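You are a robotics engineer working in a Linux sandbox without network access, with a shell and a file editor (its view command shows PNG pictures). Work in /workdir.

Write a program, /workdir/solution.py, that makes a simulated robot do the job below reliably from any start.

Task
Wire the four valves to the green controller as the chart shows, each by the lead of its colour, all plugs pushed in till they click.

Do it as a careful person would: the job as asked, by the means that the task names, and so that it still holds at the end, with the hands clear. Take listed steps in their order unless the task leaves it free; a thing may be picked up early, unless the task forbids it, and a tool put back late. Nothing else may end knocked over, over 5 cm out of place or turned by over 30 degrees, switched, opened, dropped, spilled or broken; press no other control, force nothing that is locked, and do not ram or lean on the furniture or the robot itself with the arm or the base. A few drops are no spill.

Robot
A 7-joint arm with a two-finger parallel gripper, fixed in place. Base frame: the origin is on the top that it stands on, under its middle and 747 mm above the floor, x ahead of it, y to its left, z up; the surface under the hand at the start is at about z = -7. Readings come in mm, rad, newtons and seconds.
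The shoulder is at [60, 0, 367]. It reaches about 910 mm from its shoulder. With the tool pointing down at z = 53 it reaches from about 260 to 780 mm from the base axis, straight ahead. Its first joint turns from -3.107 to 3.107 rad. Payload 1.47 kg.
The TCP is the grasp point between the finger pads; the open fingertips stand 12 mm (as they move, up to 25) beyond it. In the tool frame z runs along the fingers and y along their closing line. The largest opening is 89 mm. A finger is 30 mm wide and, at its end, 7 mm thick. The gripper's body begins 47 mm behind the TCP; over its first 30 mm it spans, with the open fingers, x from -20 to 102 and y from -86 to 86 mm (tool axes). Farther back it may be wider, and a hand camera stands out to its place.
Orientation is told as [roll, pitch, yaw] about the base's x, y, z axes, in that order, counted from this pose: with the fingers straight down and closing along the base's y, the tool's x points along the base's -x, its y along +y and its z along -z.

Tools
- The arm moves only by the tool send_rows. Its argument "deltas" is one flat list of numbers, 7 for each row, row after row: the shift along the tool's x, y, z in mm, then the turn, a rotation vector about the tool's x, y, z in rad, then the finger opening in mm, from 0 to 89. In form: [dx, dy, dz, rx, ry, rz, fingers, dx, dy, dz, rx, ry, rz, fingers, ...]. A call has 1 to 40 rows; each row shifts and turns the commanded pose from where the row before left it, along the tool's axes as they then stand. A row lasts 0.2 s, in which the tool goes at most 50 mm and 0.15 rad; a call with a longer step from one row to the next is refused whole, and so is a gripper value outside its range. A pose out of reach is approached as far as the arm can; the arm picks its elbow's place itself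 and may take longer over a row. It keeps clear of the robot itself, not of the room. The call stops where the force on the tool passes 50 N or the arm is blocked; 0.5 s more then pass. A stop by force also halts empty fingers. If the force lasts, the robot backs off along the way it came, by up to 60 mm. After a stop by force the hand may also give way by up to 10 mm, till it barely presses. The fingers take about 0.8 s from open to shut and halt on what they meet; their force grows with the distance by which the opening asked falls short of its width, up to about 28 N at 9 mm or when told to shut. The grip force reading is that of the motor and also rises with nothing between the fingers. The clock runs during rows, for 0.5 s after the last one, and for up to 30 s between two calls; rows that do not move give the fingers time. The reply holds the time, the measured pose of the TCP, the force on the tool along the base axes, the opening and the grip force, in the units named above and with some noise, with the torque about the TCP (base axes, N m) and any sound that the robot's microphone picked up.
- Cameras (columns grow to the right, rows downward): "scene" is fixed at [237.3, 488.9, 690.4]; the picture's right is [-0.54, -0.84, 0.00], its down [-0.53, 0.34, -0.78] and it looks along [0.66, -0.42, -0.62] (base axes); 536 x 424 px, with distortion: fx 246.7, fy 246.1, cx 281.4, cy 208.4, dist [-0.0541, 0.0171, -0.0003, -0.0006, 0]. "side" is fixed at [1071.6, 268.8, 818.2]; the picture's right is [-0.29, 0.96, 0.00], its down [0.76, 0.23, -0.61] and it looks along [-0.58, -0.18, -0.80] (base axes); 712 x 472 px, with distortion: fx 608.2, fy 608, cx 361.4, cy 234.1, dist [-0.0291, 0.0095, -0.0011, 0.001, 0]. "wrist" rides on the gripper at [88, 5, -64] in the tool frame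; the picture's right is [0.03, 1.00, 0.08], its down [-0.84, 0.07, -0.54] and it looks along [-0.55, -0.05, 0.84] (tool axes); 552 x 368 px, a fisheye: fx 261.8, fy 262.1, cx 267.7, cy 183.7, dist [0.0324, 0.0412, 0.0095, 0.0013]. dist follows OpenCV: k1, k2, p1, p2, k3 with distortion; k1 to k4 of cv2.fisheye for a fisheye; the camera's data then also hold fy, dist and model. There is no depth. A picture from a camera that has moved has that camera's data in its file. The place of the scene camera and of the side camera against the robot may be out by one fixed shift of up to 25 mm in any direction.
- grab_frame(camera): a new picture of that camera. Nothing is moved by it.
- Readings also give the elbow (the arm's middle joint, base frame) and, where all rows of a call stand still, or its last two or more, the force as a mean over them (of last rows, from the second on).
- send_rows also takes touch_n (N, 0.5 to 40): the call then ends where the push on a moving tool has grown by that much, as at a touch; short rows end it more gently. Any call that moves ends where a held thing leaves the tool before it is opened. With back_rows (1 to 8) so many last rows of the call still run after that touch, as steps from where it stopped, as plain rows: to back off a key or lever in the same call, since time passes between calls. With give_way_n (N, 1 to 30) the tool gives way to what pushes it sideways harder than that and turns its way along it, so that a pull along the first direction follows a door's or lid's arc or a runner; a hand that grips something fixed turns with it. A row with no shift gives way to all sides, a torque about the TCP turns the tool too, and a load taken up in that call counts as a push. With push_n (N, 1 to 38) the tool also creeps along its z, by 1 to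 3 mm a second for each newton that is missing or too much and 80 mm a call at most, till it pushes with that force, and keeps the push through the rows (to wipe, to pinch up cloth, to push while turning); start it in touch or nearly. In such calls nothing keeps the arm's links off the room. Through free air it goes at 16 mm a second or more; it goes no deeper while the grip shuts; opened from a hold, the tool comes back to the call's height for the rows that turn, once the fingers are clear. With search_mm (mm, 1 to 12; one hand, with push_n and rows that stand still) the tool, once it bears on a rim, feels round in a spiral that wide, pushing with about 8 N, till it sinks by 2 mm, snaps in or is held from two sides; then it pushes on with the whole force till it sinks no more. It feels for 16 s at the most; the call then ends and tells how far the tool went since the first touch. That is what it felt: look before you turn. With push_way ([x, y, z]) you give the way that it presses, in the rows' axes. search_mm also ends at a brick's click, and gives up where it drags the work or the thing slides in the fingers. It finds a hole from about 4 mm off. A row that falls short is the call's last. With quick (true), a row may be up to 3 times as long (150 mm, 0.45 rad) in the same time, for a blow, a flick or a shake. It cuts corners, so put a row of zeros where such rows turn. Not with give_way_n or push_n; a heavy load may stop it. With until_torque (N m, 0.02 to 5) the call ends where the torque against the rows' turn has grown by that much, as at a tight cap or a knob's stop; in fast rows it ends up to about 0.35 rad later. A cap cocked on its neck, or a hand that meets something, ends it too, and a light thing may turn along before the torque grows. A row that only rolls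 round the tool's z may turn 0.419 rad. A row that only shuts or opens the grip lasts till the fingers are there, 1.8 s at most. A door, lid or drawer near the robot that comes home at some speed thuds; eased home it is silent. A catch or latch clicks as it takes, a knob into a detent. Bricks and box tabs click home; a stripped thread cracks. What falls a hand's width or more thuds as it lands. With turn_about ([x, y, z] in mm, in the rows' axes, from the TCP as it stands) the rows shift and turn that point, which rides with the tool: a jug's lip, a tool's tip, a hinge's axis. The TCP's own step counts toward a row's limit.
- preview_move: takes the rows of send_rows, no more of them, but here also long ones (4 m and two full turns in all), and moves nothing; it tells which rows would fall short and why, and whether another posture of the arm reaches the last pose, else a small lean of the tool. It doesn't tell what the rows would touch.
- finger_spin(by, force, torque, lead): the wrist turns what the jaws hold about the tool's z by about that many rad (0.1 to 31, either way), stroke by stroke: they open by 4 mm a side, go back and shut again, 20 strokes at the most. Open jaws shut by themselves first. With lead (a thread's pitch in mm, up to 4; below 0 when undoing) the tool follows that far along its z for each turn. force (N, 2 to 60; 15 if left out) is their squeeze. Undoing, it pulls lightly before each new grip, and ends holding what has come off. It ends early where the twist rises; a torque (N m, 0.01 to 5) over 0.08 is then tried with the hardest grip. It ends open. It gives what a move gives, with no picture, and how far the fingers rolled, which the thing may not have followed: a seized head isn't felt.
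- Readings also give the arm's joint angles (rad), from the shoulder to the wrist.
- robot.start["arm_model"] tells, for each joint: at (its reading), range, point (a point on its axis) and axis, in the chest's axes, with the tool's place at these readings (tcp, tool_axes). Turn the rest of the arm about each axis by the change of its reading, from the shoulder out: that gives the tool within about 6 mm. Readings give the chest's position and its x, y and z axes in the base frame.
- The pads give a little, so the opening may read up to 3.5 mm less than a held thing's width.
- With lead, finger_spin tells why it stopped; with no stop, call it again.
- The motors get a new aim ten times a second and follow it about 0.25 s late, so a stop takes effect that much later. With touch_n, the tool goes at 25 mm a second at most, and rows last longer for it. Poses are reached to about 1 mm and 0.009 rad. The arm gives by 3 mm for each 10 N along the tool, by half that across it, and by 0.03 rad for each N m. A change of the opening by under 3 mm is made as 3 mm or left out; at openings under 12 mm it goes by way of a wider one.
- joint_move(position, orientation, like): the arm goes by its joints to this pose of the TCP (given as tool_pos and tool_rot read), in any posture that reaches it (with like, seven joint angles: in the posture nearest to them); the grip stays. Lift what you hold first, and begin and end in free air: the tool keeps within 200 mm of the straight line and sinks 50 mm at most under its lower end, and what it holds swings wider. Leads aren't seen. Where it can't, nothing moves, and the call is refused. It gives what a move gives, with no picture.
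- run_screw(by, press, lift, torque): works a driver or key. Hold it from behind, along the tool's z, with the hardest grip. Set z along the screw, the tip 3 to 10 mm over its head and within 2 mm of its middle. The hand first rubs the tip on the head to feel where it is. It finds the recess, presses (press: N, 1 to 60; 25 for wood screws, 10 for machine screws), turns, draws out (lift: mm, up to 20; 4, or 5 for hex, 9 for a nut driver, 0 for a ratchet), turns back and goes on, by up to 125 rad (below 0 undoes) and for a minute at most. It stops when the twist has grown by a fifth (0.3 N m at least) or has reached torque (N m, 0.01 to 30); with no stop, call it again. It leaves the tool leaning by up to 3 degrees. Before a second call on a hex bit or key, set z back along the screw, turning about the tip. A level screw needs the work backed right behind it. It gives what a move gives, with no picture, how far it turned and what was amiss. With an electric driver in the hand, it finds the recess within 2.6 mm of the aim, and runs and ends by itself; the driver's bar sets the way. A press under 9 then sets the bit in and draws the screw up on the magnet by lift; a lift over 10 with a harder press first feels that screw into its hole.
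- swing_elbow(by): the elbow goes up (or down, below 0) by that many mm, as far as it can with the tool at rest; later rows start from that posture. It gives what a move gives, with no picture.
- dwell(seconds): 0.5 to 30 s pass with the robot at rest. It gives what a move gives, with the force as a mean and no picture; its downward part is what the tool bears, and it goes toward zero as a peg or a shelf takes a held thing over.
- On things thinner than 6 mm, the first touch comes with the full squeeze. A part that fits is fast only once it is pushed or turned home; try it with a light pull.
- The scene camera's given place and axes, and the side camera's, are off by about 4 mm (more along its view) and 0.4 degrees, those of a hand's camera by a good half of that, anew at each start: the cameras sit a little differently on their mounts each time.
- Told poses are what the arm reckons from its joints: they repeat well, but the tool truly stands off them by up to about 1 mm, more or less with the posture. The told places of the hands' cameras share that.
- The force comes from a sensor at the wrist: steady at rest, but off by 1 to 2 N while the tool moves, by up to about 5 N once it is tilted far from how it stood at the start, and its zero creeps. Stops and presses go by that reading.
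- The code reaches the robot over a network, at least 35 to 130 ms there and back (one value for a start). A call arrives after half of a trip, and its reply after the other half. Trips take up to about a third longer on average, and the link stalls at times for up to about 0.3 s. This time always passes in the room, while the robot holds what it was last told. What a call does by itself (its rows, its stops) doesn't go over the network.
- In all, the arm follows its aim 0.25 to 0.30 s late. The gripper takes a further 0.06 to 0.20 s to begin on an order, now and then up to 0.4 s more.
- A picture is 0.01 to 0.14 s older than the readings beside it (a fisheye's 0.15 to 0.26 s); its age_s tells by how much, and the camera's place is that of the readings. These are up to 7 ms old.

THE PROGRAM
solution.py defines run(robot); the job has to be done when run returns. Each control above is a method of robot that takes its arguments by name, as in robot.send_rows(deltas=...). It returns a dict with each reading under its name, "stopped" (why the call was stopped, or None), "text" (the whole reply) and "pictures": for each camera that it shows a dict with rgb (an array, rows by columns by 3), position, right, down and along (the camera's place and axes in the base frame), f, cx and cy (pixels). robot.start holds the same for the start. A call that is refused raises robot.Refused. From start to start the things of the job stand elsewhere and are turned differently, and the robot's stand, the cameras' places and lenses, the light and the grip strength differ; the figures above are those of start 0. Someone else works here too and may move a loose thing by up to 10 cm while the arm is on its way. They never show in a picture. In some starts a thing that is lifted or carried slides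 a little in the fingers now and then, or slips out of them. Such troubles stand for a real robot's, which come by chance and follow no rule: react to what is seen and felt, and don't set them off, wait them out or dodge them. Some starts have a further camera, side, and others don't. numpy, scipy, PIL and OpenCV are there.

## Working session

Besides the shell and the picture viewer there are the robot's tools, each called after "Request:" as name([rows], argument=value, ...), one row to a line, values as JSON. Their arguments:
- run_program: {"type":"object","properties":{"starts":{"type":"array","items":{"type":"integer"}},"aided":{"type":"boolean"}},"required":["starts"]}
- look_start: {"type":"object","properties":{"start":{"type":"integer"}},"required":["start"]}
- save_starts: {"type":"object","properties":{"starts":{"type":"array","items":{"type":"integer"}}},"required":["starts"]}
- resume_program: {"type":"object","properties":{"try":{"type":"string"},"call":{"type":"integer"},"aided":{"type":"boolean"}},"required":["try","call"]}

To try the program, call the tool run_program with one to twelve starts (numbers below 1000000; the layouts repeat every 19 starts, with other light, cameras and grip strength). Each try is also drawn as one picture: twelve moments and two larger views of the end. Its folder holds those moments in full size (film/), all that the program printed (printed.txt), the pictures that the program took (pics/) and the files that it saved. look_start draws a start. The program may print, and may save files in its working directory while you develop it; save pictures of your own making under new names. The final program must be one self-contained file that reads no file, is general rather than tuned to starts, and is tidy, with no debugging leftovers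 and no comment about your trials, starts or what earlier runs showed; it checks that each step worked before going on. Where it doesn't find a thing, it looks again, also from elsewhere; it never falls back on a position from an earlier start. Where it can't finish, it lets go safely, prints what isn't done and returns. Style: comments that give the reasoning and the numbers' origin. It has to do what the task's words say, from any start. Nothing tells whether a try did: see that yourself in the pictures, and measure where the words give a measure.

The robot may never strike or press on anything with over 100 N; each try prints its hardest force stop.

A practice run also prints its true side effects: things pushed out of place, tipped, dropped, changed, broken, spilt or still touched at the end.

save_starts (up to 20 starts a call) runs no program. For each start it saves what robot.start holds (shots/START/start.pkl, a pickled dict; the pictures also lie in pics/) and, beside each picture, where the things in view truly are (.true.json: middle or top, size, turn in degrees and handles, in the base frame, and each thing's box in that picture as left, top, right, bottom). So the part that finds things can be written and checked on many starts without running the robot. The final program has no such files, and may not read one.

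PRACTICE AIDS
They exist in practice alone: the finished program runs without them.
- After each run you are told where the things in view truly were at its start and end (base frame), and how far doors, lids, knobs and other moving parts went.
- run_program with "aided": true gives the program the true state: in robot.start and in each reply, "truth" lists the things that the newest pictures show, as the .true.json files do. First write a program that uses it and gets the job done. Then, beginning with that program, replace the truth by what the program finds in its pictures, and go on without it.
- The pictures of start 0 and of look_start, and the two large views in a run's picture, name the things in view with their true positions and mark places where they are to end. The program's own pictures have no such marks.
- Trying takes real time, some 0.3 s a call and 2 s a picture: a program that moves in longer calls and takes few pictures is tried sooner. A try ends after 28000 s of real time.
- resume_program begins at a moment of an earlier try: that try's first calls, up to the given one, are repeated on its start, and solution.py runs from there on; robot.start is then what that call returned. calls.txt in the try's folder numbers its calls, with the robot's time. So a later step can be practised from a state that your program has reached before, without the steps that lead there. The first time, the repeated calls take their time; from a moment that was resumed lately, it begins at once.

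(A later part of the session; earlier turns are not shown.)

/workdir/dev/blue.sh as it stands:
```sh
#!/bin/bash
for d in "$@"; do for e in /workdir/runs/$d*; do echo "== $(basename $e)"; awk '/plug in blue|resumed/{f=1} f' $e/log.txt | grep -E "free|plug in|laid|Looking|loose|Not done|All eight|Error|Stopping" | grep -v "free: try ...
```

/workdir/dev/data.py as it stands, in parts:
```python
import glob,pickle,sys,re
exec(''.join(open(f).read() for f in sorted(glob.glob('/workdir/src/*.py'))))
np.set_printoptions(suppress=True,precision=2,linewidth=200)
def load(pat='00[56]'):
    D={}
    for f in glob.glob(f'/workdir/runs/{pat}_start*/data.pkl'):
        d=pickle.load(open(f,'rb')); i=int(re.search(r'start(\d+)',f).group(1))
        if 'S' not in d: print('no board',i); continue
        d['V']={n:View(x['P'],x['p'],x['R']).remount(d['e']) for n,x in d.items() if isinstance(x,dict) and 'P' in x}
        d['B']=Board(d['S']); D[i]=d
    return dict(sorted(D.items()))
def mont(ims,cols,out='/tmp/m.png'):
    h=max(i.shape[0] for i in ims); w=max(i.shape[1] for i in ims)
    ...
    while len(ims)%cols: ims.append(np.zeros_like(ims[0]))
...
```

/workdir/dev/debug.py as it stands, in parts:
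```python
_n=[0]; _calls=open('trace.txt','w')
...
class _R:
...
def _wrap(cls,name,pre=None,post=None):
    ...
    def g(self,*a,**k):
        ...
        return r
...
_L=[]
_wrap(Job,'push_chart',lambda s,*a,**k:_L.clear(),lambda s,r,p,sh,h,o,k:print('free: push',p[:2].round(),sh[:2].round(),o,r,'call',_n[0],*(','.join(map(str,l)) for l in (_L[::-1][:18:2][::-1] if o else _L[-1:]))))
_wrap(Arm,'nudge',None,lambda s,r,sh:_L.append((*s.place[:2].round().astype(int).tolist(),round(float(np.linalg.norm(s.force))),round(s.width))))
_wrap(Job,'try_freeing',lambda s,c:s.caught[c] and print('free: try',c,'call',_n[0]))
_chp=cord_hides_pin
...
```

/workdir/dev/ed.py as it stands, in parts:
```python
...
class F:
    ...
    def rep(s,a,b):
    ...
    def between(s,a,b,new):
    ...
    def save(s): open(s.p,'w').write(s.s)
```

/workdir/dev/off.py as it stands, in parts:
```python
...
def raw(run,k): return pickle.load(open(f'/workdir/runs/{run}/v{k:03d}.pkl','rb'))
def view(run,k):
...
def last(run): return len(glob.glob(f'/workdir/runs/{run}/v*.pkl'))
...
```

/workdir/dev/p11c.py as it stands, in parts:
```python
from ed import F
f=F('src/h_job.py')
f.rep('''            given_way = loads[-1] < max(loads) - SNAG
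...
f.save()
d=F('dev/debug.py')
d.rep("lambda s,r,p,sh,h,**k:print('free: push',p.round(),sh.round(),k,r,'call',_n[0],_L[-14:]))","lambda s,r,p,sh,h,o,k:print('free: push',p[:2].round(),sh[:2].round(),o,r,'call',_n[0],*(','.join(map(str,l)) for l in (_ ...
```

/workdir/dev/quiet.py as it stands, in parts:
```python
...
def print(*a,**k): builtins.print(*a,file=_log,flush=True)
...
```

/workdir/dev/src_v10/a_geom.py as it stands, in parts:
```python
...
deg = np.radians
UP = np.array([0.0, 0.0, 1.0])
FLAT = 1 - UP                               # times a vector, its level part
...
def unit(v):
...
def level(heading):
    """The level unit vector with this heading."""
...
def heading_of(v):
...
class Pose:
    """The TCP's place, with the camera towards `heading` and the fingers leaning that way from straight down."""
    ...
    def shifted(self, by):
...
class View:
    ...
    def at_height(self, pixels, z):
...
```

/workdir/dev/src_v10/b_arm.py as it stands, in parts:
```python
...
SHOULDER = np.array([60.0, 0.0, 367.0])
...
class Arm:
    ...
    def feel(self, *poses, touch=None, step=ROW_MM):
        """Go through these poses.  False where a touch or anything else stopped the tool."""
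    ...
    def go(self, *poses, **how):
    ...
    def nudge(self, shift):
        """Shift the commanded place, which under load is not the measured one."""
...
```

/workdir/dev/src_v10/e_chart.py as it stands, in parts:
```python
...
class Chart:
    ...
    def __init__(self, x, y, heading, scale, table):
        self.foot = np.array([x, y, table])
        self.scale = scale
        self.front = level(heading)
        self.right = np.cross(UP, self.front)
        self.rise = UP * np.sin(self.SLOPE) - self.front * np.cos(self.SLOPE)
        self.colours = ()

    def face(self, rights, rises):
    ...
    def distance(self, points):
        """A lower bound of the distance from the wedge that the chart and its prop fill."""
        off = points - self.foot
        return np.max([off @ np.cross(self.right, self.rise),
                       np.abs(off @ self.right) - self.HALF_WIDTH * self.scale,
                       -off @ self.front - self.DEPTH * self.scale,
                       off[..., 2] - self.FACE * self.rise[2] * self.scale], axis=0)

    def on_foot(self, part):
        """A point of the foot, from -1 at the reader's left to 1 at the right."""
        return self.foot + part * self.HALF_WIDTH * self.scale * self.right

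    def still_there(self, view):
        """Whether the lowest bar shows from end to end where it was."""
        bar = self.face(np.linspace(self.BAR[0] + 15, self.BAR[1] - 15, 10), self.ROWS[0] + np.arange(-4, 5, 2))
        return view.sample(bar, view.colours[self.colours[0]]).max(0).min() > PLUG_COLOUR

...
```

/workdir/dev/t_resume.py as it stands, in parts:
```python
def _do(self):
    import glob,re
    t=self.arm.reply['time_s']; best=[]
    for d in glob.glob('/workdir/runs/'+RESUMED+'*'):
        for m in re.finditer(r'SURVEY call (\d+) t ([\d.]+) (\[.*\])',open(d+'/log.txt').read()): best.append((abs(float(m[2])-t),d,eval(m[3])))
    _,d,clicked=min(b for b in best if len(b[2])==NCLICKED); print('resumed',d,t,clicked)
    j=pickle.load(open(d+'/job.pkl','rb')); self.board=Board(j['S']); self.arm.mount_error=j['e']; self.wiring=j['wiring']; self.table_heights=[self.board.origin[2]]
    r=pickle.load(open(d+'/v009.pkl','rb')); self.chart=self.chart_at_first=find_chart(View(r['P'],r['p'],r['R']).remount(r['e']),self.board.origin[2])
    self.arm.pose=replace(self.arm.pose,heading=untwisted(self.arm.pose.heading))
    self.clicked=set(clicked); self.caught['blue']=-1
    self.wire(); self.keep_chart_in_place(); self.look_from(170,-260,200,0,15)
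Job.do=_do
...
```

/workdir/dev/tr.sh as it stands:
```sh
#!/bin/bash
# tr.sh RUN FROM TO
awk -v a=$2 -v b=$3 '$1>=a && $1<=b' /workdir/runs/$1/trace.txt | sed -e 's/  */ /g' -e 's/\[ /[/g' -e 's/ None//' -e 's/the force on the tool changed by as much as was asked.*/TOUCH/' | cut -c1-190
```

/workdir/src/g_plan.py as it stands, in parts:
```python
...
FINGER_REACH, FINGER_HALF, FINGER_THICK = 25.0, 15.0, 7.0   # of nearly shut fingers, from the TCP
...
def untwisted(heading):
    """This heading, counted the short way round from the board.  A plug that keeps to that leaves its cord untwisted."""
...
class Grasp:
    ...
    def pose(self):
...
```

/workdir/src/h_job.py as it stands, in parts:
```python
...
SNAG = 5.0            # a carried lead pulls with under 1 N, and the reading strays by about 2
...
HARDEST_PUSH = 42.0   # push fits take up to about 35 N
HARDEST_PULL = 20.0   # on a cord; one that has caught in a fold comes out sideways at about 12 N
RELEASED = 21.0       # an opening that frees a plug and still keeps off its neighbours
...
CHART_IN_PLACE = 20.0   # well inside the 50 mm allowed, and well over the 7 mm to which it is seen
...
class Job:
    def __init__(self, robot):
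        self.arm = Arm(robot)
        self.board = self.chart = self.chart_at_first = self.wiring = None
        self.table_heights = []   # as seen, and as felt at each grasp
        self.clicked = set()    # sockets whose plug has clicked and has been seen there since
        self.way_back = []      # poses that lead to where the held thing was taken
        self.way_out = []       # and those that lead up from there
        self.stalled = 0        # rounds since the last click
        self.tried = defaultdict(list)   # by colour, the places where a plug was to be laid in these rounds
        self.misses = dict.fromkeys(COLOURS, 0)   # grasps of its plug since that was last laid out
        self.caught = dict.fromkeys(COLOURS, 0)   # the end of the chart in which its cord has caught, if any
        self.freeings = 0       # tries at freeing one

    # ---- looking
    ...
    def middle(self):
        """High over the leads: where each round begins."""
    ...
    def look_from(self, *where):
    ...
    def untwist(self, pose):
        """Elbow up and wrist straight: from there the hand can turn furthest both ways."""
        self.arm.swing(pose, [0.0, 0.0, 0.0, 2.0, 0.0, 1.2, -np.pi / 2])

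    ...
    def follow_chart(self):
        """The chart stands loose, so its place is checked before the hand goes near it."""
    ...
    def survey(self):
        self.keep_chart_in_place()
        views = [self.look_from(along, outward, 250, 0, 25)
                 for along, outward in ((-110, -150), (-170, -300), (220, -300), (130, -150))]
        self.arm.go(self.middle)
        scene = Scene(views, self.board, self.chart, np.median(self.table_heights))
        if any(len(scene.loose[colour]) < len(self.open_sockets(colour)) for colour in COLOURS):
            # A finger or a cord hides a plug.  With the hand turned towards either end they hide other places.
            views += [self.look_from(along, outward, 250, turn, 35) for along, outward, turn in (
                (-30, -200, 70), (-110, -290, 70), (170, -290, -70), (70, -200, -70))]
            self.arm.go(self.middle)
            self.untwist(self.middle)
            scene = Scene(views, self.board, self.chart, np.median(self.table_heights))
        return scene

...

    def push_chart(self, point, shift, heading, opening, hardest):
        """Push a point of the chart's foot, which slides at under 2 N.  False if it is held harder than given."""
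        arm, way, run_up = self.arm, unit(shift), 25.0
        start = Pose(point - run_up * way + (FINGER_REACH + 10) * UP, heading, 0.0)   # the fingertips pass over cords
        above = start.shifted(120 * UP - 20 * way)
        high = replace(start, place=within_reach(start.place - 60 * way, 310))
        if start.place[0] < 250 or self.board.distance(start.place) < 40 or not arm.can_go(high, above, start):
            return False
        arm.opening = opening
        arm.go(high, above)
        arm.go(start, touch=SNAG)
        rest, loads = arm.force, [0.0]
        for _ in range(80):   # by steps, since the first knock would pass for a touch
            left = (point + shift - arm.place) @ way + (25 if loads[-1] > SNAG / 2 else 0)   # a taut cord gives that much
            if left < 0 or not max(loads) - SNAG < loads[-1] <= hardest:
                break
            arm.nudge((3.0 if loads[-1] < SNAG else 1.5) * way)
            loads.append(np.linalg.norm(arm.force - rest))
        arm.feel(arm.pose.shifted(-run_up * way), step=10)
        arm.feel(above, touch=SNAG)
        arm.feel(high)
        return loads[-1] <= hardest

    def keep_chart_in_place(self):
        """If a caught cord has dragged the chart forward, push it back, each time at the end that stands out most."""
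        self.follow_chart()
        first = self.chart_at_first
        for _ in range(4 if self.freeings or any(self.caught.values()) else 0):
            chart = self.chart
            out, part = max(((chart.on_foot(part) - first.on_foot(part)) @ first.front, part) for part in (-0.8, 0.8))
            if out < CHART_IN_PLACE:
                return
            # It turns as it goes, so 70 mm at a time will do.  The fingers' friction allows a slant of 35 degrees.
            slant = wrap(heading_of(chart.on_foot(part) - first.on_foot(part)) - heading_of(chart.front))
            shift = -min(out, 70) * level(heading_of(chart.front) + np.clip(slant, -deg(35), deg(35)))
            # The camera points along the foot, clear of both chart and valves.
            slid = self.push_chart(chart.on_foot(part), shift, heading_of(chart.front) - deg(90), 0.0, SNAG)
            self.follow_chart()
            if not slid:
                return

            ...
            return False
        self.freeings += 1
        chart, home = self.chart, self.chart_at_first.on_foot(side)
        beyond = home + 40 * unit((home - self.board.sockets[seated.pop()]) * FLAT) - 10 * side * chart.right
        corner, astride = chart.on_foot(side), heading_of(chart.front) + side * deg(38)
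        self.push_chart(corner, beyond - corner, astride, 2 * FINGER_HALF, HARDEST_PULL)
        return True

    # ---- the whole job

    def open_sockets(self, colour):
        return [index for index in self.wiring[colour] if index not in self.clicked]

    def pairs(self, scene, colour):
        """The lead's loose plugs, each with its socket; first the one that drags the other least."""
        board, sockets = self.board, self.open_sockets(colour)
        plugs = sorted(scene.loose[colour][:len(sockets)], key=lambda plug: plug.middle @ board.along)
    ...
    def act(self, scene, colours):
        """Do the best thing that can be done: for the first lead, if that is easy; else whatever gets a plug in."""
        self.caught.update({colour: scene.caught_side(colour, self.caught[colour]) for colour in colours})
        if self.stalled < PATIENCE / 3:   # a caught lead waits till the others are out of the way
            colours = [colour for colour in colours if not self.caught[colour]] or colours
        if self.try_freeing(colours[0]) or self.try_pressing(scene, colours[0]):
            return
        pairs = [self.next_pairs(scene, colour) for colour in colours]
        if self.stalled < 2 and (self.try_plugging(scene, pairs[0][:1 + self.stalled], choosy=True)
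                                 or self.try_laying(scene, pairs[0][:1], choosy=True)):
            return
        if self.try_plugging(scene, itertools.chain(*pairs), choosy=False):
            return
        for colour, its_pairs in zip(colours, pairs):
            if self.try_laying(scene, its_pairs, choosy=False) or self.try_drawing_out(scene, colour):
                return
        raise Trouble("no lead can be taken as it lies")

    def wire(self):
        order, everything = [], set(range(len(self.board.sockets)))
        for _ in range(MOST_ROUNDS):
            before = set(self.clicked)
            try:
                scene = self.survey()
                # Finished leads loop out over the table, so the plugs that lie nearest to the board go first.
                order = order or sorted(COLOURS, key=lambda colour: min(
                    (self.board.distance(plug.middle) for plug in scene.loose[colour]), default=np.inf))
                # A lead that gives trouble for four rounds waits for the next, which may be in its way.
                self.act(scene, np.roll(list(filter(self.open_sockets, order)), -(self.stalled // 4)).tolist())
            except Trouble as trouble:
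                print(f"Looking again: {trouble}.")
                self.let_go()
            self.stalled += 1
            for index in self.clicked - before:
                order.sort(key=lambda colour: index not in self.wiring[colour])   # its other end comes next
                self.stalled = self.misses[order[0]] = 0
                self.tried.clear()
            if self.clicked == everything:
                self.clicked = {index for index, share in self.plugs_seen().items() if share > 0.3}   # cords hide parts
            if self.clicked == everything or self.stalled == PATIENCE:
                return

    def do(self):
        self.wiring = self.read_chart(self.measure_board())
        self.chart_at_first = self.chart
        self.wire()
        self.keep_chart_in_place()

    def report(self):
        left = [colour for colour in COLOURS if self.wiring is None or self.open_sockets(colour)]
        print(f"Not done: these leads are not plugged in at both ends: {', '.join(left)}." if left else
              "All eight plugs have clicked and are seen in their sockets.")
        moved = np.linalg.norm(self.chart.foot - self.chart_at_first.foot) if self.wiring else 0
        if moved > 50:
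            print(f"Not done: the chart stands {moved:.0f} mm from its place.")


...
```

View /tmp/m.png

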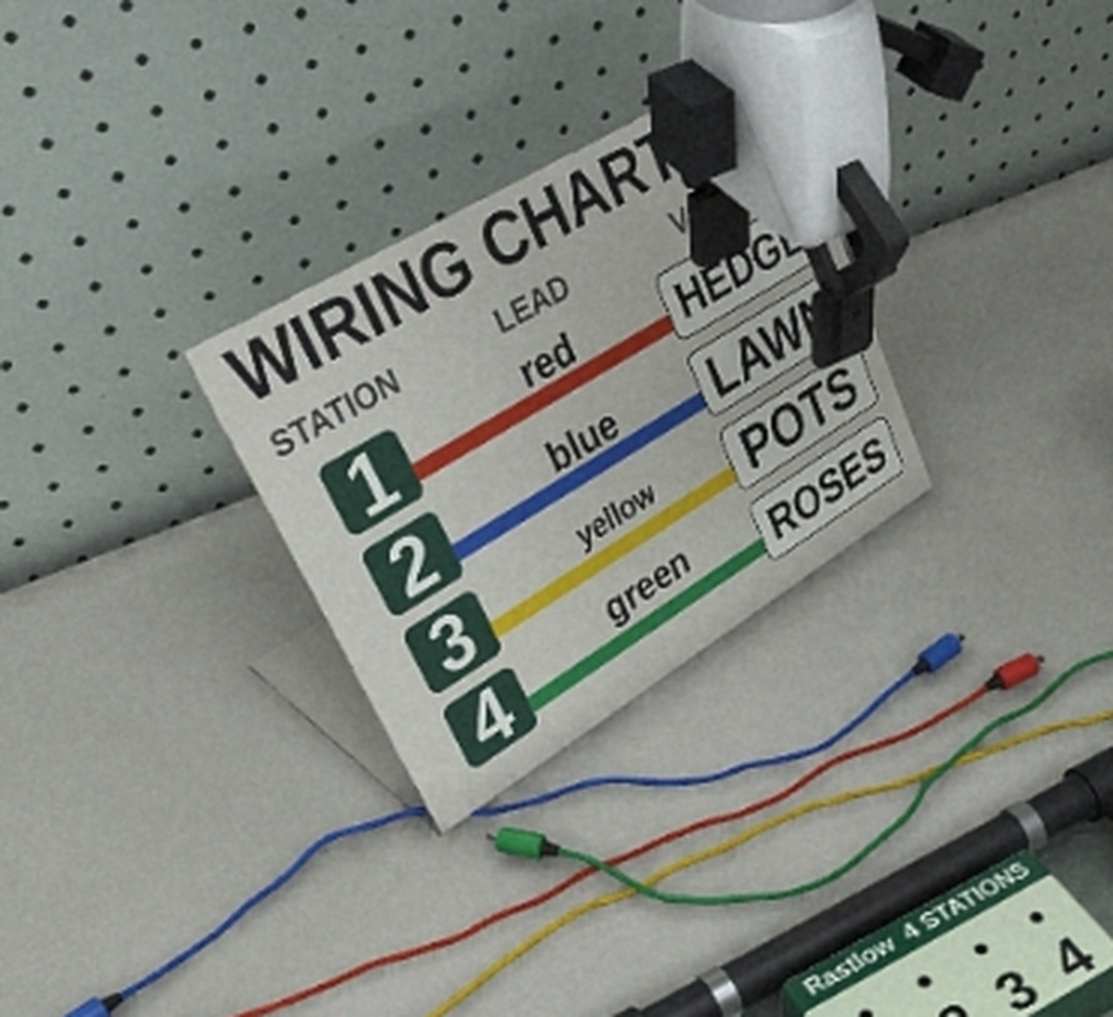

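```bash
cd /workdir && cat > dev/p11d.py <<'EOF'
from ed import F
f=F('src/h_job.py')
f.between('''    def push_chart(self, point''','''    # ---- the whole job''','''    def push_chart(self, start, goal, opening, hardest):
        """Come down beside the chart and push it towards `goal`.  It slides at under 2 N.  More is a cord that has
        come taut: then the push may go a little further, and ends as soon as the cord lets go.  True if one did."""
        arm, way = self.arm, unit((goal - start.place) * FLAT)
        above, over_chart = start.shifted(220 * UP), self.middle.shifted(140 * UP)
        arm.opening = opening
        arm.go(over_chart)
        self.untwist(above)
        try:
            arm.go(start, touch=SNAG)
            rest, load, most = arm.force, 0.0, 0.0
            for _ in range(150):   # by steps, since the first knock would pass for a touch
                arm.nudge((3.0 if load < SNAG else 1.5) * way + 0.2 * (start.place - arm.place) * UP)
                load = (rest - arm.force) @ way
                most = max(most, load)
                freed = most > SNAG and load < 2
                if freed or load > hardest or (arm.place - goal) @ way > (30 if most > SNAG else 0):
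                    break
            arm.feel(arm.pose.shifted(-30 * way), step=10)
        finally:
            arm.feel(arm.pose.shifted((above.place - arm.place) * UP), touch=2 * SNAG)
            self.untwist(over_chart)
        self.follow_chart()
        return freed

    def try_freeing(self, colour):
        """A pull at the cord would only drag the chart along.  So a socket holds the cord, and the fingers, astride
        the chart's corner, push that away at a slant of 45 degrees, till the cord slips out at the fold's end."""
        side, seated = self.caught[colour], self.clicked.intersection(self.wiring[colour])
        if not (side and seated) or self.freeings == 3:
            return False
        self.freeings += 1
        chart, first, socket = self.chart, self.chart_at_first, self.board.sockets[seated.pop()]
        goal = socket - (socket - first.foot) @ first.front * (first.front + side * first.right)
        heading = heading_of(chart.front) + side * deg(45)
        place = chart.on_foot(side) + 10 * level(heading) + (FINGER_REACH + 10) * UP   # the fingertips pass over cords
        if self.push_chart(Pose(place, heading, 0.0), goal, 2 * FINGER_HALF, HARDEST_PULL):
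            self.caught[colour] = 0
            self.slide_chart_back(-side)
        return True

    def slide_chart_back(self, side):
        """Push it at a side edge, over the middle of its base, so that it slides without turning."""
        goal = self.chart_at_first.on_side(side)
        for _ in range(2):
            edge, inward = self.chart.on_side(side), -side * self.chart.right
            if (goal - edge) @ inward > CHART_IN_PLACE:
                start = Pose(edge - (FINGER_HALF + 20) * inward, untwisted(heading_of(inward)), deg(20))
                self.push_chart(start, goal - FINGER_HALF * inward, 0.0, SNAG)

''')
f.rep('''        self.keep_chart_in_place()
        views = [''','''        self.follow_chart()
        views = [''')
f.rep('''        self.wire()
        self.keep_chart_in_place()''','''        self.wire()
        self.follow_chart()''')
f.rep('[0.0, 0.0, 0.0, 2.0, 0.0, 1.2, -np.pi / 2]','[heading_of(pose.place - SHOULDER), 0.0, 0.0, 2.0, 0.0, 1.2, -np.pi / 2]')
f.save()
c=F('src/e_chart.py')
c.rep('''    def still_there(self, view):''','''    def on_side(self, side):
        """The point of a side edge that lies over the middle of the base."""
        return self.on_foot(side) + self.DEPTH / 2 / np.cos(self.SLOPE) * self.scale * self.rise

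    def still_there(self, view):''').rep('the wedge that the chart and its prop fill','the wedge between the chart\'s face and its base')
c.rep('''    def on_foot(self, part):
        """A point of the foot, from -1 at the reader's left to 1 at the right."""
        return self.foot + part *''','''    def corner(self, side):
        """An end of the foot: -1 is at the reader's left, 1 at the right."""
        return self.foot + side *''').save()
d=F('dev/debug.py')
d.between("_wrap(Job,'push_chart'","_wrap(Arm,'nudge',None,lambda s,r,sh:_L","""_wrap(Job,'push_chart',lambda s,*a,**k:_L.clear(),lambda s,r,p,g,o,k:print('free: push',p.place.round(),g[:2].round(),o,r,'call',_n[0],*(','.join(map(str,l)) for l in (_L[::-1][:24:3][::-1] if o else _L[-1:]))))
""").save()
EOF
cd dev && python3 p11d.py; cd ..; sed -i 's/on_foot(/corner(/g' src/*.py; ./build.sh dev/quiet.py dev/debug.py dev/t_resume.py
```

```text
(no output)
```

Request:
resume_program(try="041_start4", call=607, aided=true)

```text
start 4: the program ran to its end; ended at 1664 s after 349 calls; force stops 0; side effects: none; picture: runs/045_start4/film.png
truly, at the start (base frame, mm): red lead middle [577.0, -72.0, -5.0]; red plug middle [852.0, -107.0, 0.0], turned -93.0 degrees; red plug middle [302.0, -46.0, 0.0], turned 14.0 degrees; blue lead middle [601.0, -129.0, -3.0]; blue plug middle [872.0, -146.0, 0.0], turned -83.0 degrees; blue plug middle [330.0, -87.0, 0.0], turned 98.0 degrees; yellow lead middle [482.0, -28.0, -5.0]; yellow plug middle [754.0, -32.0, 0.0], turned -75.0 degrees; yellow plug middle [215.0, 38.0, 0.0], turned -110.0 degrees; green lead middle [400.0, -16.0, -3.0]; green plug middle [624.0, -115.0, 0.0], turned 131.0 degrees; green plug middle [173.0, 23.0, 1.0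], turned 133.0 degrees; wiring chart middle [461.0, -275.0, 126.0], turned -171.0 degrees
truly, at the end (base frame, mm): red lead middle [456.0, 52.0, 69.0]; red plug middle [556.0, 123.0, 63.0], turned -91.0 degrees; red plug middle [343.0, 129.0, 89.0], turned 21.0 degrees; blue lead middle [584.0, 50.0, 69.0]; blue plug middle [520.0, 126.0, 63.0], turned -44.0 degrees; blue plug middle [751.0, 109.0, 89.0], turned 114.0 degrees; yellow lead middle [385.0, 53.0, 77.0]; yellow plug middle [484.0, 127.0, 63.0], turned -92.0 degrees; yellow plug middle [254.0, 134.0, 89.0], turned 158.0 degrees; green lead middle [514.0, 55.0, 80.0]; green plug middle [661.0, 113.0, 89.0], turned -51.0 degrees; green plug middle [448.0, 129.0, 63.0], turned 84.0 degrees; wiring chart middle [387.0, -322.0, 126.0], turned -162.0 degrees
```

```bash
cd /workdir && dev/blue.sh 045
```

```text
== 045_start4
chart [34. 87. 0.] 107
 loose {'b': [(852, -145, 1, -19)]}
chart [-128. -135. 0.] 110
push [686. -14. 28.] [ 555. -156.] 30.0 True call 118 582,-123,7,30 580,-126,9,31 579,-127,12,31 572,-132,12,38 571,-135,11,38 562,-145,4,34 557,-150,5,33 550,-157,1,29
chart [26. 14. 0.] 109
push [ 155. -395. 162.] [ 238. -305.] 0.0 False call 170 240,-305,2,0
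push [ 178. -379. 162.] [ 238. -305.] 0.0 False call 213 239,-305,2,0
 loose {'b': [(730, -222, 0, -30)]}
Looking again: the hand did not get through (stopped in row 6: the force on the tool changed by as much as was asked; the commanded pose now lies on the row's line, as far along as the tool got).
 loose {'b': [(730, -223, 0, -32)]}
chart [-21. -18. 0.] 108
push [ 582. -129. 28.] [ 555. -156.] 30.0 False call 279 579,-132,2,30 573,-138,3,30 566,-144,3,30 560,-150,3,30 554,-157,3,30
 loose {'b': [(733, -226, 0, -41)]}
plug in blue 4 [ 733. -226. -0.] [ 728. -222. -7.] [-41. 57.] 27 1
AttributeError: 'Job' object has no attribute 'keep_chart_in_place'
```

```bash
cd /workdir && dev/tr.sh 045_start4 123 172 | awk 'NR<5||NR%3==0' | cut -c1-130; dev/tr.sh 045_start4 232 245 | cut -c1-100;  grep -n "\[v" runs/045_start4/log.txt | tr -d '\n' | tr -s ' ' | cut -c1-600; cd dev; python3 - <<'EOF'
from off import *
for k in range(1,last('045_start4')+1):
    d=raw('045_start4',k); print(k,d['call'],[(t['centre'][:2],t['yaw']+270) for t in d['truth'] if 'chart' in t['name']],end=';')
EOF
python3 off.py 3 1 045_start4:6,7,8,12,13,18
```

```text
123 1281.2 [160.4 -391.3 162.1] [20. 20.] F [0.23 -0.71 -1.32] w 0.0 q [-1.07 0.16 -0.39 2.4 0.59 0.78 -2.26] 
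124 1282.4 [162.5 -388.9 161.9] [20. 20.] F [0.11 -0.66 -1.38] w 0.0 q [-1.06 0.15 -0.39 2.4 0.59 0.77 -2.26] 
125 1283.6 [164.2 -387.8 162. ] [20. 20.] F [-0.3 -0.9 -1.33] w 0.0 q [-1.06 0.15 -0.39 2.41 0.59 0.77 -2.25] 
126 1284.8 [166.5 -384.8 162.3] [20. 20.] F [-0.54 -0.85 -1.1 ] w 0.0 q [-1.06 0.14 -0.38 2.42 0.59 0.76 -2.25] 
128 1287.2 [170.1 -379.9 162. ] [20. 20.] F [-0.43 -0.83 -1.48] w 0.0 q [-1.05 0.13 -0.38 2.43 0.59 0.75 -2.24] 
131 1290.7 [176.3 -373.4 162.2] [20. 20.] F [-0.29 -1.12 -1.23] w 0.0 q [-1.04 0.11 -0.37 2.46 0.59 0.74 -2.22] 
134 1294.3 [182.8 -367.2 162. ] [20. 20.] F [-0.25 -0.99 -1.47] w 0.0 q [-1.02 0.09 -0.36 2.48 0.59 0.73 -2.21] 
137 1297.8 [189.2 -360.3 162. ] [20. 20.] F [0.26 -0.49 -1.52] w 0.0 q [-1.01 0.08 -0.35 2.5 0.59 0.71 -2.19] 
140 1301.4 [195.1 -353.3 161.4] [20. 20.] F [0.29 -0.56 -1.62] w 0.0 q [-1. 0.06 -0.35 2.52 0.59 0.7 -2.18] 
143 1305.0 [200.5 -347.2 161.5] [20. 20.] F [0.29 -0.64 -1.54] w 0.0 q [-0.99 0.05 -0.34 2.54 0.6 0.69 -2.16] 
146 1308.5 [206.9 -340.1 162.2] [20. 20.] F [0.33 -0.75 -1.39] w 0.0 q [-0.98 0.03 -0.33 2.56 0.6 0.67 -2.14] 
149 1312.1 [213.5 -333.8 161.5] [20. 20.] F [0.27 -0.73 -1.53] w 0.0 q [-0.96 0.02 -0.32 2.58 0.6 0.66 -2.13] 
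152 1315.7 [219.1 -326.9 162.1] [20. 20.] F [0.19 -0.7 -1.63] w 0.0 q [-0.95 0. -0.3 2.6 0.6 0.65 -2.11] 
155 1319.2 [225. -320.4 161.9] [20. 20.] F [0.07 -0.81 -1.66] w 0.0 q [-0.94 -0.01 -0.29 2.61 0.61 0.64 -2.09] 
158 1322.8 [231.1 -313.8 162. ] [20. 20.] F [0.24 -0.88 -1.57] w 0.0 q [-0.93 -0.03 -0.28 2.63 0.61 0.62 -2.08] 
161 1326.3 [237.4 -307. 161.9] [20. 20.] F [0.21 -0.83 -1.74] w 0.0 q [-0.91 -0.04 -0.27 2.65 0.62 0.61 -2.06] 
164 1338.9 [219.1 -326.7 382. ] [20. 20.] F [0.23 -0.47 -1.73] w 0.0 q [-1.04 -0.4 -0.25 2.29 0.27 1.26 -1.7 ] 
167 1345.0 [574.8 -27.3 242.1] [87. -0.] F [1. -1. -1.5] w 88.7 q [-0.24 0.25 0.2 1.99 -0.07 0.91 -1.52] 
171 1351.0 [575.1 -26.5 382.3] [87. -0.] F [0.89 -0.82 -1.4 ] w 0.0 q [-0.15 0.13 0.11 1.73 -0.02 1.29 -1.56] 
232 1448.8 [575.8 -28.1 382.4] [87. 0.] F [1.04 -0.76 -1.28] w 29.9 q [0.32 0.14 -0.41 1.72 0.07 1.3
233 1450.3 [581.2 -129.3 247.3] [64. -0.] F [1. -0.9 -1.7] w 29.9 q [-0.25 0.3 0.01 1.89 -0. 0.95 -1
234 1459.8 [583.7 -128.9 35.2] [64. 0.] F [1.1 -0.7 -1.7] w 29.9 q [-0.26 0.73 0.01 1.93 -0.02 0.47 
235 1469.3 [584.2 -128.7 248.2] [64. 0.] F [1.18 -0.83 -1.68] w 29.9 q [-0.27 0.31 0.04 1.88 -0.01 0
236 1471.2 [574.6 -27.7 382.3] [87. 0.] F [1.1 -1.1 -1.8] w 29.9 q [-0.19 0.13 0.15 1.73 -0.02 1.29 
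237 1473.4 [575.5 -27.1 382.5] [87. 0.] F [1.26 -0.9 -1.61] w 36.0 q [-0.19 0.13 0.15 1.73 -0.02 1.2
238 1475.2 [574.5 -27.5 242.6] [87. -0.] F [1.48 -0.84 -2.1 ] w 88.7 q [-0.11 0.24 0.06 1.99 -0.02 0
239 1476.2 [575.1 -26.7 242.5] [87. -0.] F [1.1 -0.9 -1.6] w 88.7 q [-0.24 0.25 0.21 1.99 -0.07 0.91
240 1478.6 [526. -25.1 242.5] [87. -50.] F [0.87 -2.36 -2.44] w 88.7 q [0.15 0.32 0.16 2.02 -0.88 1.
241 1479.6 [526. -25.2 242.4] [87. -50.] F [0.87 -2.3 -2.61] w 88.7 q [0.15 0.32 0.16 2.02 -0.88 1.3
243 1482.9 [384.7 -17.1 242.6] [87. 25.] F [0.96 -0.08 -0.43] w 88.7 q [-0.02 -0.3 -0.28 2.62 0.43 0
244 1484.0 [384.8 -17.2 242.5] [87. 25.] F [1.15 -0.11 -0.48] w 88.7 q [-0.02 -0.3 -0.28 2.62 0.42 0
6: [v10 call 118]9: [v11 call 170]12: [v12 call 213]15: [v13 call 218]16: [v14 call 221]17: [v15 call 224]18: [v16 call 227]19: [v17 call 230]24: [v18 call 242]25: [v19 call 245]26: [v20 call 248]27: [v21 call 251]28: [v22 call 254]31: [v23 call 279]35: [v24 call 284]36: [v25 call 287]37: [v26 call 290]38: [v27 call 293]39: [v28 call 296]43: [v29 call 302]45: [v30 call 311] true blue plug [-4.8 0.6 29.8] tilt 9047: [v31 call 320] true blue plug [-3.9 -0.4 30.1] tilt 259: [v32 call 339]60: [v33 call 342]61: [v34 call 345]62: [v35 call 348]
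1 5 [([511.0, -183.0], 108.0)];2 8 [([511.0, -183.0], 108.0)];3 11 [([511.0, -183.0], 108.0)];4 14 [([511.0, -183.0], 108.0)];5 17 [([511.0, -183.0], 108.0)];6 21 [([511.0, -183.0], 108.0)];7 24 [([511.0, -183.0], 108.0)];8 27 [([511.0, -183.0], 108.0)];9 30 [([511.0, -183.0], 108.0)];10 118 [([386.0, -316.0], 110.0)];11 170 [([410.0, -304.0], 109.0)];12 213 [([423.0, -297.0], 109.0)];13 218 [([423.0, -297.0], 109.0)];14 221 [([423.0, -297.0], 109.0)];15 224 [([423.0, -297.0], 109.0)];16 227 [([423.0, -297.0], 109.0)];17 230 [([423.0, -297.0], 109.0)];18 242 [([419.0, -303.0], 108.0)];19 245 [([419.0, -303.0], 108.0)];20 248 [([419.0, -303.0], 108.0)];21 251 [([419.0, -303.0], 108.0)];22 254 [([419.0, -303.0], 108.0)];23 279 [([387.0, -322.0], 108.0)];24 284 [([387.0, -322.0], 108.0)];25 287 [([387.0, -322.0], 108.0)];26 290 [([387.0, -322.0], 108.0)];27 293 [([387.0, -322.0], 108.0)];28 296 [([387.0, -322.0], 108.0)];29 302 [([387.0, -322.0], 108.0)];30 311 [([387.0, -322.0], 108.0)];31 320 [];32 339 [];33 342 [];34 345 [];35 348 [];
```

View /tmp/m.png

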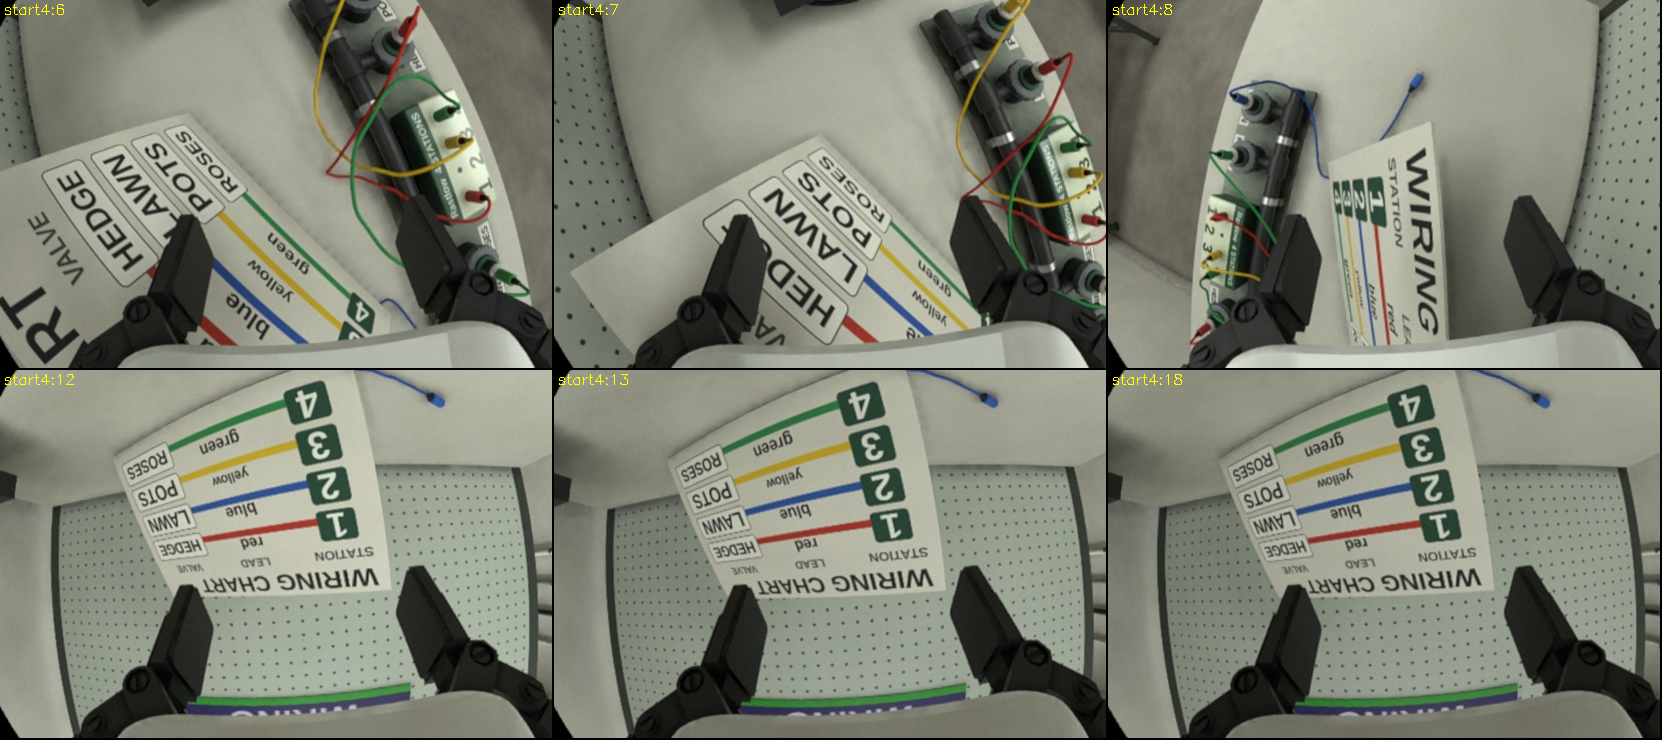

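```bash
cd /workdir/dev && python3 - <<'EOF'
from off import *
v=view('045_start4',12)
print(v.at_height(np.array([[60,137.],[125,112],[385,95],[515,97]]),-7).round())
EOF
cat > p11e.py <<'EOF'
from ed import F
f=F('src/h_job.py')
f.between('''    def push_chart(self, start''','''    # ---- the whole job''','''    def push_chart(self, start, goal, opening, hardest):
        """Come down beside the chart and push it towards `goal`; False if something still holds it in the end.
        It slides at under 2 N.  More is a taut cord: then the push may go further, and ends when that lets go."""
        arm, way = self.arm, unit((goal - start.place) * FLAT)
        above, over_chart = start.shifted(220 * UP), self.middle.shifted(140 * UP)
        arm.opening = opening
        arm.go(over_chart)
        self.untwist(above)
        try:
            arm.go(start, touch=SNAG)
            rest, load, taut = arm.force, 0.0, False
            for _ in range(150):   # by steps, since the first knock would pass for a touch
                arm.nudge((1.5 if taut else 3.0) * way + 0.2 * (start.place - arm.place) * UP)
                load = (rest - arm.force) @ way
                taut = taut or load > SNAG
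                if load > hardest or (taut and load < 2) or (arm.place - goal) @ way > 35 * taut:
                    break
            arm.feel(arm.pose.shifted(-30 * way), step=10)
        finally:
            arm.feel(arm.pose.shifted((above.place - arm.place) * UP), touch=2 * SNAG)
            self.untwist(over_chart)
        self.follow_chart()
        return load < SNAG

    def pull_free(self, side, socket):
        """A pull at the cord would only drag the chart along.  So a socket holds the cord, and the fingers, astride
        the chart's corner, push that away.  At a slant of under 50 degrees the cord slips out at the fold's end."""
        chart, first = self.chart, self.chart_at_first
        goal = socket - (socket - first.foot) @ first.front * (first.front + side * first.right / np.tan(deg(48)))
        heading = heading_of(chart.front) + side * deg(45)
        place = chart.corner(side) + 12 * level(heading) + (FINGER_REACH + 10) * UP   # the fingertips pass over cords
        return self.push_chart(Pose(place, heading, 0.0), goal, 2 * FINGER_HALF, HARDEST_PULL)

    def free_caught_cord(self):
        for colour, side in self.caught.items():
            seated = self.clicked.intersection(self.wiring[colour])
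            while side and seated and colour not in self.freed and self.pulls < 3:
                self.pulls += 1
                if self.pull_free(side, self.board.sockets[min(seated)]):
                    self.freed.add(colour)

    def slide_chart_back(self):
        """Freeing a cord shifts the chart sideways.  Pushed over the middle of its base, it slides back without turning."""
        for side in (-1, 1) * 2:
            edge, inward = self.chart.on_side(side), -side * self.chart.right
            by = (self.chart_at_first.middle - self.chart.middle) @ inward
            if by > CHART_IN_PLACE:
                # So turned and leaning, the camera clears the face, and the wrist whatever stands behind it.
                start = Pose(edge - (FINGER_HALF + 20) * inward, untwisted(heading_of(inward) - side * deg(25)), deg(35))
                self.push_chart(start, edge + (by - FINGER_HALF) * inward, 0.0, SNAG)

''')
f.rep('''        self.freeings = 0       # tries at freeing one
''','''        self.freed = set()      # colours whose cord has come out again
        self.pulls = 0          # tries at that
''')
f.rep('''        self.follow_chart()
        views = [''','''        views = [''')
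f.rep('''                scene = self.survey()
''','''                self.follow_chart()
                self.free_caught_cord()
                scene = self.survey()
''')
f.rep('''self.try_freeing(colours[0]) or ''','')
f.rep('''        self.wire()
        self.follow_chart()''','''        self.wire()
        self.follow_chart()
        if self.pulls:
            self.slide_chart_back()''')
f.rep("self.chart.foot - self.chart_at_first.foot","self.chart.middle - self.chart_at_first.middle")
f.save()
c=F('src/e_chart.py')
c.rep('''        self.colours = ()
''','''        self.middle = self.foot - self.DEPTH / 2 * scale * self.front   # of its base
        self.colours = ()
''').save()
d=F('dev/debug.py')
d.between("_wrap(Job,'try_freeing'","_chp=","").save()
F('dev/t_resume.py').rep("self.keep_chart_in_place(); self.look_from(170,-260,200,0,15)","self.follow_chart(); self.slide_chart_back()").save()
EOF
python3 p11e.py; cd ..; ./build.sh dev/quiet.py dev/debug.py dev/t_resume.py
```

```text
[[-183. -455.   -7.]
 [ 125. -398.   -7.]
 [ 726. -490.   -7.]
 [1129. -506.   -7.]]
```

Request:
resume_program(try="041_start4", call=607, aided=true)

```text
start 4: the program ran to its end; ended at 1507 s after 256 calls; force stops 0; side effects: none; picture: runs/046_start4/film.png
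truly, at the start (base frame, mm): red lead middle [577.0, -72.0, -5.0]; red plug middle [852.0, -107.0, 0.0], turned -93.0 degrees; red plug middle [302.0, -46.0, 0.0], turned 14.0 degrees; blue lead middle [601.0, -129.0, -3.0]; blue plug middle [872.0, -146.0, 0.0], turned -83.0 degrees; blue plug middle [330.0, -87.0, 0.0], turned 98.0 degrees; yellow lead middle [482.0, -28.0, -5.0]; yellow plug middle [754.0, -32.0, 0.0], turned -75.0 degrees; yellow plug middle [215.0, 38.0, 0.0], turned -110.0 degrees; green lead middle [400.0, -16.0, -3.0]; green plug middle [624.0, -115.0, 0.0], turned 131.0 degrees; green plug middle [173.0, 23.0, 1.0], turned 133.0 degrees; wiring chart middle [461.0, -275.0, 126.0], turned -171.0 degrees
truly, at the end (base frame, mm): red lead middle [456.0, 52.0, 69.0]; red plug middle [556.0, 123.0, 63.0], turned -91.0 degrees; red plug middle [343.0, 129.0, 89.0], turned 21.0 degrees; blue lead middle [588.0, 48.0, 67.0]; blue plug middle [520.0, 125.0, 63.0], turned -23.0 degrees; blue plug middle [751.0, 109.0, 89.0], turned 114.0 degrees; yellow lead middle [385.0, 53.0, 79.0]; yellow plug middle [484.0, 127.0, 63.0], turned -92.0 degrees; yellow plug middle [254.0, 134.0, 89.0], turned 158.0 degrees; green lead middle [516.0, 52.0, 82.0]; green plug middle [661.0, 113.0, 89.0], turned -51.0 degrees; green plug middle [448.0, 129.0, 63.0], turned 84.0 degrees; wiring chart middle [474.0, -293.0, 126.0], turned -163.0 degrees
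```

```bash
cd /workdir && dev/blue.sh 046
```

```text
== 046_start4
chart [34. 87. 0.] 107
chart [-111. -139. 0.] 108
push [687. -12. 28.] [ 578. -152.] 30.0 True call 108 575,-157,4,35 572,-161,5,34 569,-165,4,34 567,-168,4,33 564,-171,4,32 561,-175,5,32 558,-178,5,32 556,-182,5,32
 loose {'b': [(785, -168, 0, -2)]}
laid out [742. -85. -0.]
 loose {'b': [(741, -92, 0, -8)]}
plug in blue 4 [741. -92. 0.] [732. -91. -7.] [-8. 50.] 27 1
chart [76. 30. 0.] 107
push [ 166. -393. 162.] [ 255. -364.] 0.0 True call 256 257,-362,2,0
All eight plugs have clicked and are seen in their sockets.
```

```bash
cd /workdir && dev/tr.sh 046_start4 9 9 | cut -c1-75; dev/tr.sh 046_start4 50 102 | cut -c1-75 | sed 's/ q.*//' | awk 'NR%2==0'; echo; dev/tr.sh 045_start4 95 112 | cut -c1-75 | sed 's/ q.*//'
```

```text
9 1117.3 [684.7 -14.3 26.5] [62. 0.] F [0.7 -1.13 -1.61] w 29.6 q [-0.04 0.
51 1167.1 [607.4 -115.2 27.7] [62. 0.] F [1.86 0.48 -0.83] w 29.9
53 1169.5 [604.7 -119. 27.5] [62. 0.] F [2.78 0.98 -0.14] w 29.9
55 1171.9 [600.1 -123.9 27.4] [62. 0.] F [3.1 1.5 -0.59] w 29.9
57 1174.3 [597.1 -127.5 27.4] [62. 0.] F [3.71 2.37 -0.88] w 30.4
59 1176.6 [595.5 -130.5 27.7] [62. 0.] F [4.7 3.61 -0.15] w 30.4
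61 1179.0 [593.8 -131.8 28.1] [62. 0.] F [5.09 4.46 0.31] w 30.4
63 1181.4 [592.5 -133.1 28.5] [63. 0.] F [5.76 5.38 0.94] w 30.4
65 1183.8 [591.7 -134.7 29.2] [63. 1.] F [6.54 6.59 1.51] w 30.7
67 1186.1 [590.7 -135.5 29.1] [63. 1.] F [7.25 7.7 2.05] w 30.7
69 1188.5 [589.8 -136.9 29.6] [63. 1.] F [7.99 8.76 2.66] w 30.7
71 1190.9 [589.2 -138.6 29.3] [63. 1.] F [8.55 9.95 3.35] w 31.3
73 1193.8 [583.7 -143.6 27.7] [62. 0.] F [6.85 7.68 3.36] w 38.0
75 1196.2 [582.1 -145.1 28.4] [62. 0.] F [7.34 8.62 3.93] w 37.7
77 1198.6 [576.7 -155.4 26.6] [62. -0.] F [2.86 0.75 2.9 ] w 35.7
79 1200.9 [575. -156.9 26.9] [62. 0.] F [2.77 0.97 3.25] w 35.1
81 1203.8 [572.7 -159.3 26.9] [62. -0.] F [2.58 0.8 3.65] w 34.8
83 1206.2 [571. -162.4 27. ] [62. -0.] F [1.97 1.12 4.04] w 34.5
85 1209.1 [568.8 -165.3 27.2] [62. 0.] F [2.21 0.81 3.69] w 33.6
87 1211.5 [567.1 -167.1 27.4] [62. 0.] F [2.03 1.04 3.75] w 33.1
89 1214.4 [565.5 -169.4 27.5] [62. -0.] F [2.58 0.77 3.49] w 32.8
91 1216.7 [563.9 -171.1 27.3] [62. -0.] F [2.75 0.73 3.41] w 32.5
93 1219.1 [562.1 -173.5 27.4] [62. -0.] F [2.48 1.8 3.85] w 32.5
95 1222.0 [560.8 -174.8 27.5] [62. 0.] F [3.4 2.8 3.12] w 31.9
97 1224.4 [558.3 -177.5 27.5] [61. 0.] F [2.65 2.62 3.4 ] w 31.9
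99 1226.8 [557.4 -179.8 27.6] [61. 0.] F [3.13 3.44 3.08] w 31.9
101 1229.4 [572.9 -159.1 25.3] [62. -0.] F [0.9 -1.01 -1.14] w 31.9

95 1225.4 [579.1 -127.4 29.3] [63. 1.] F [8.23 8.13 2.77] w 30.7
96 1226.6 [578.2 -128.2 29.5] [63. 1.] F [8.81 8.82 3.04] w 31.3
97 1227.8 [577.8 -128.5 29.3] [63. 1.] F [9.11 9.23 3.42] w 31.3
98 1229.5 [572.5 -132.4 27. ] [62. 0.] F [8. 8.37 3.37] w 38.0
99 1230.7 [572.1 -133.7 27.1] [62. 0.] F [6.62 6.66 2.59] w 38.0
100 1231.9 [571.5 -134.5 27.3] [62. 0.] F [6.85 6.94 3.11] w 38.0
101 1233.1 [570.9 -135.2 27.9] [62. 0.] F [7.21 7.38 3.32] w 38.0
102 1234.3 [570.4 -135.9 28.1] [62. 0.] F [7.46 7.74 3.43] w 38.0
103 1236.0 [565.1 -142.3 25.6] [62. 1.] F [3.34 2.64 1.31] w 35.1
104 1237.7 [562.3 -144.9 25.9] [62. 0.] F [2.68 2.49 1.76] w 33.6
105 1238.9 [561.1 -146.3 26. ] [62. 0.] F [2.84 2.46 1.69] w 33.1
106 1240.6 [558.9 -148.8 25.9] [62. 0.] F [2.8 1.82 1.5 ] w 32.8
107 1241.8 [556.9 -150.3 25.9] [62. 0.] F [3.19 2.73 1.67] w 32.8
108 1243.5 [553.9 -153.1 26.3] [62. 0.] F [3.29 2.47 0.16] w 31.6
109 1245.3 [552.4 -154.6 27. ] [61. -0.] F [3.24 3.11 0.19] w 29.3
110 1246.5 [550.2 -157.1 27.8] [61. 0.] F [1.2 0.6 0. ] w 29.3
111 1247.4 [564.9 -142. 27.5] [62. 0.] F [0.9 -0.9 -1.5] w 29.9
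112 1257.2 [564.4 -142.5 248.3] [62. 0.] F [1. -0.97 -1.62] w 29.9
```

```bash
cd /workdir/dev && cat > p11f.py <<'EOF'
from ed import F
f=F('src/h_job.py')
f.between('''            rest, load, taut = arm.force''','''            arm.feel(arm.pose.shifted(-30 * way)''','''            rest, loads, taut = arm.force, [], False
            for _ in range(150):   # by steps, since the first knock would pass for a touch
                arm.nudge((1.5 if taut else 3.0) * way + 0.2 * (start.place - arm.place) * UP)
                loads.append((rest - arm.force) @ way)
                taut = max(loads) > SNAG
                let_go = taut and max(loads[-7:]) < SNAG   # a cord that has only slid a little comes taut again
                if let_go or loads[-1] > hardest or (arm.place - goal) @ way > 35 * taut:
                    break
''')
f.rep("return load < SNAG","return loads[-1] < SNAG").rep("comes out sideways at about 12 N","comes out sideways at 12 to 18 N").save()
EOF
python3 p11f.py; cd ..; ./build.sh dev/quiet.py dev/debug.py
```

```text
(no output)
```

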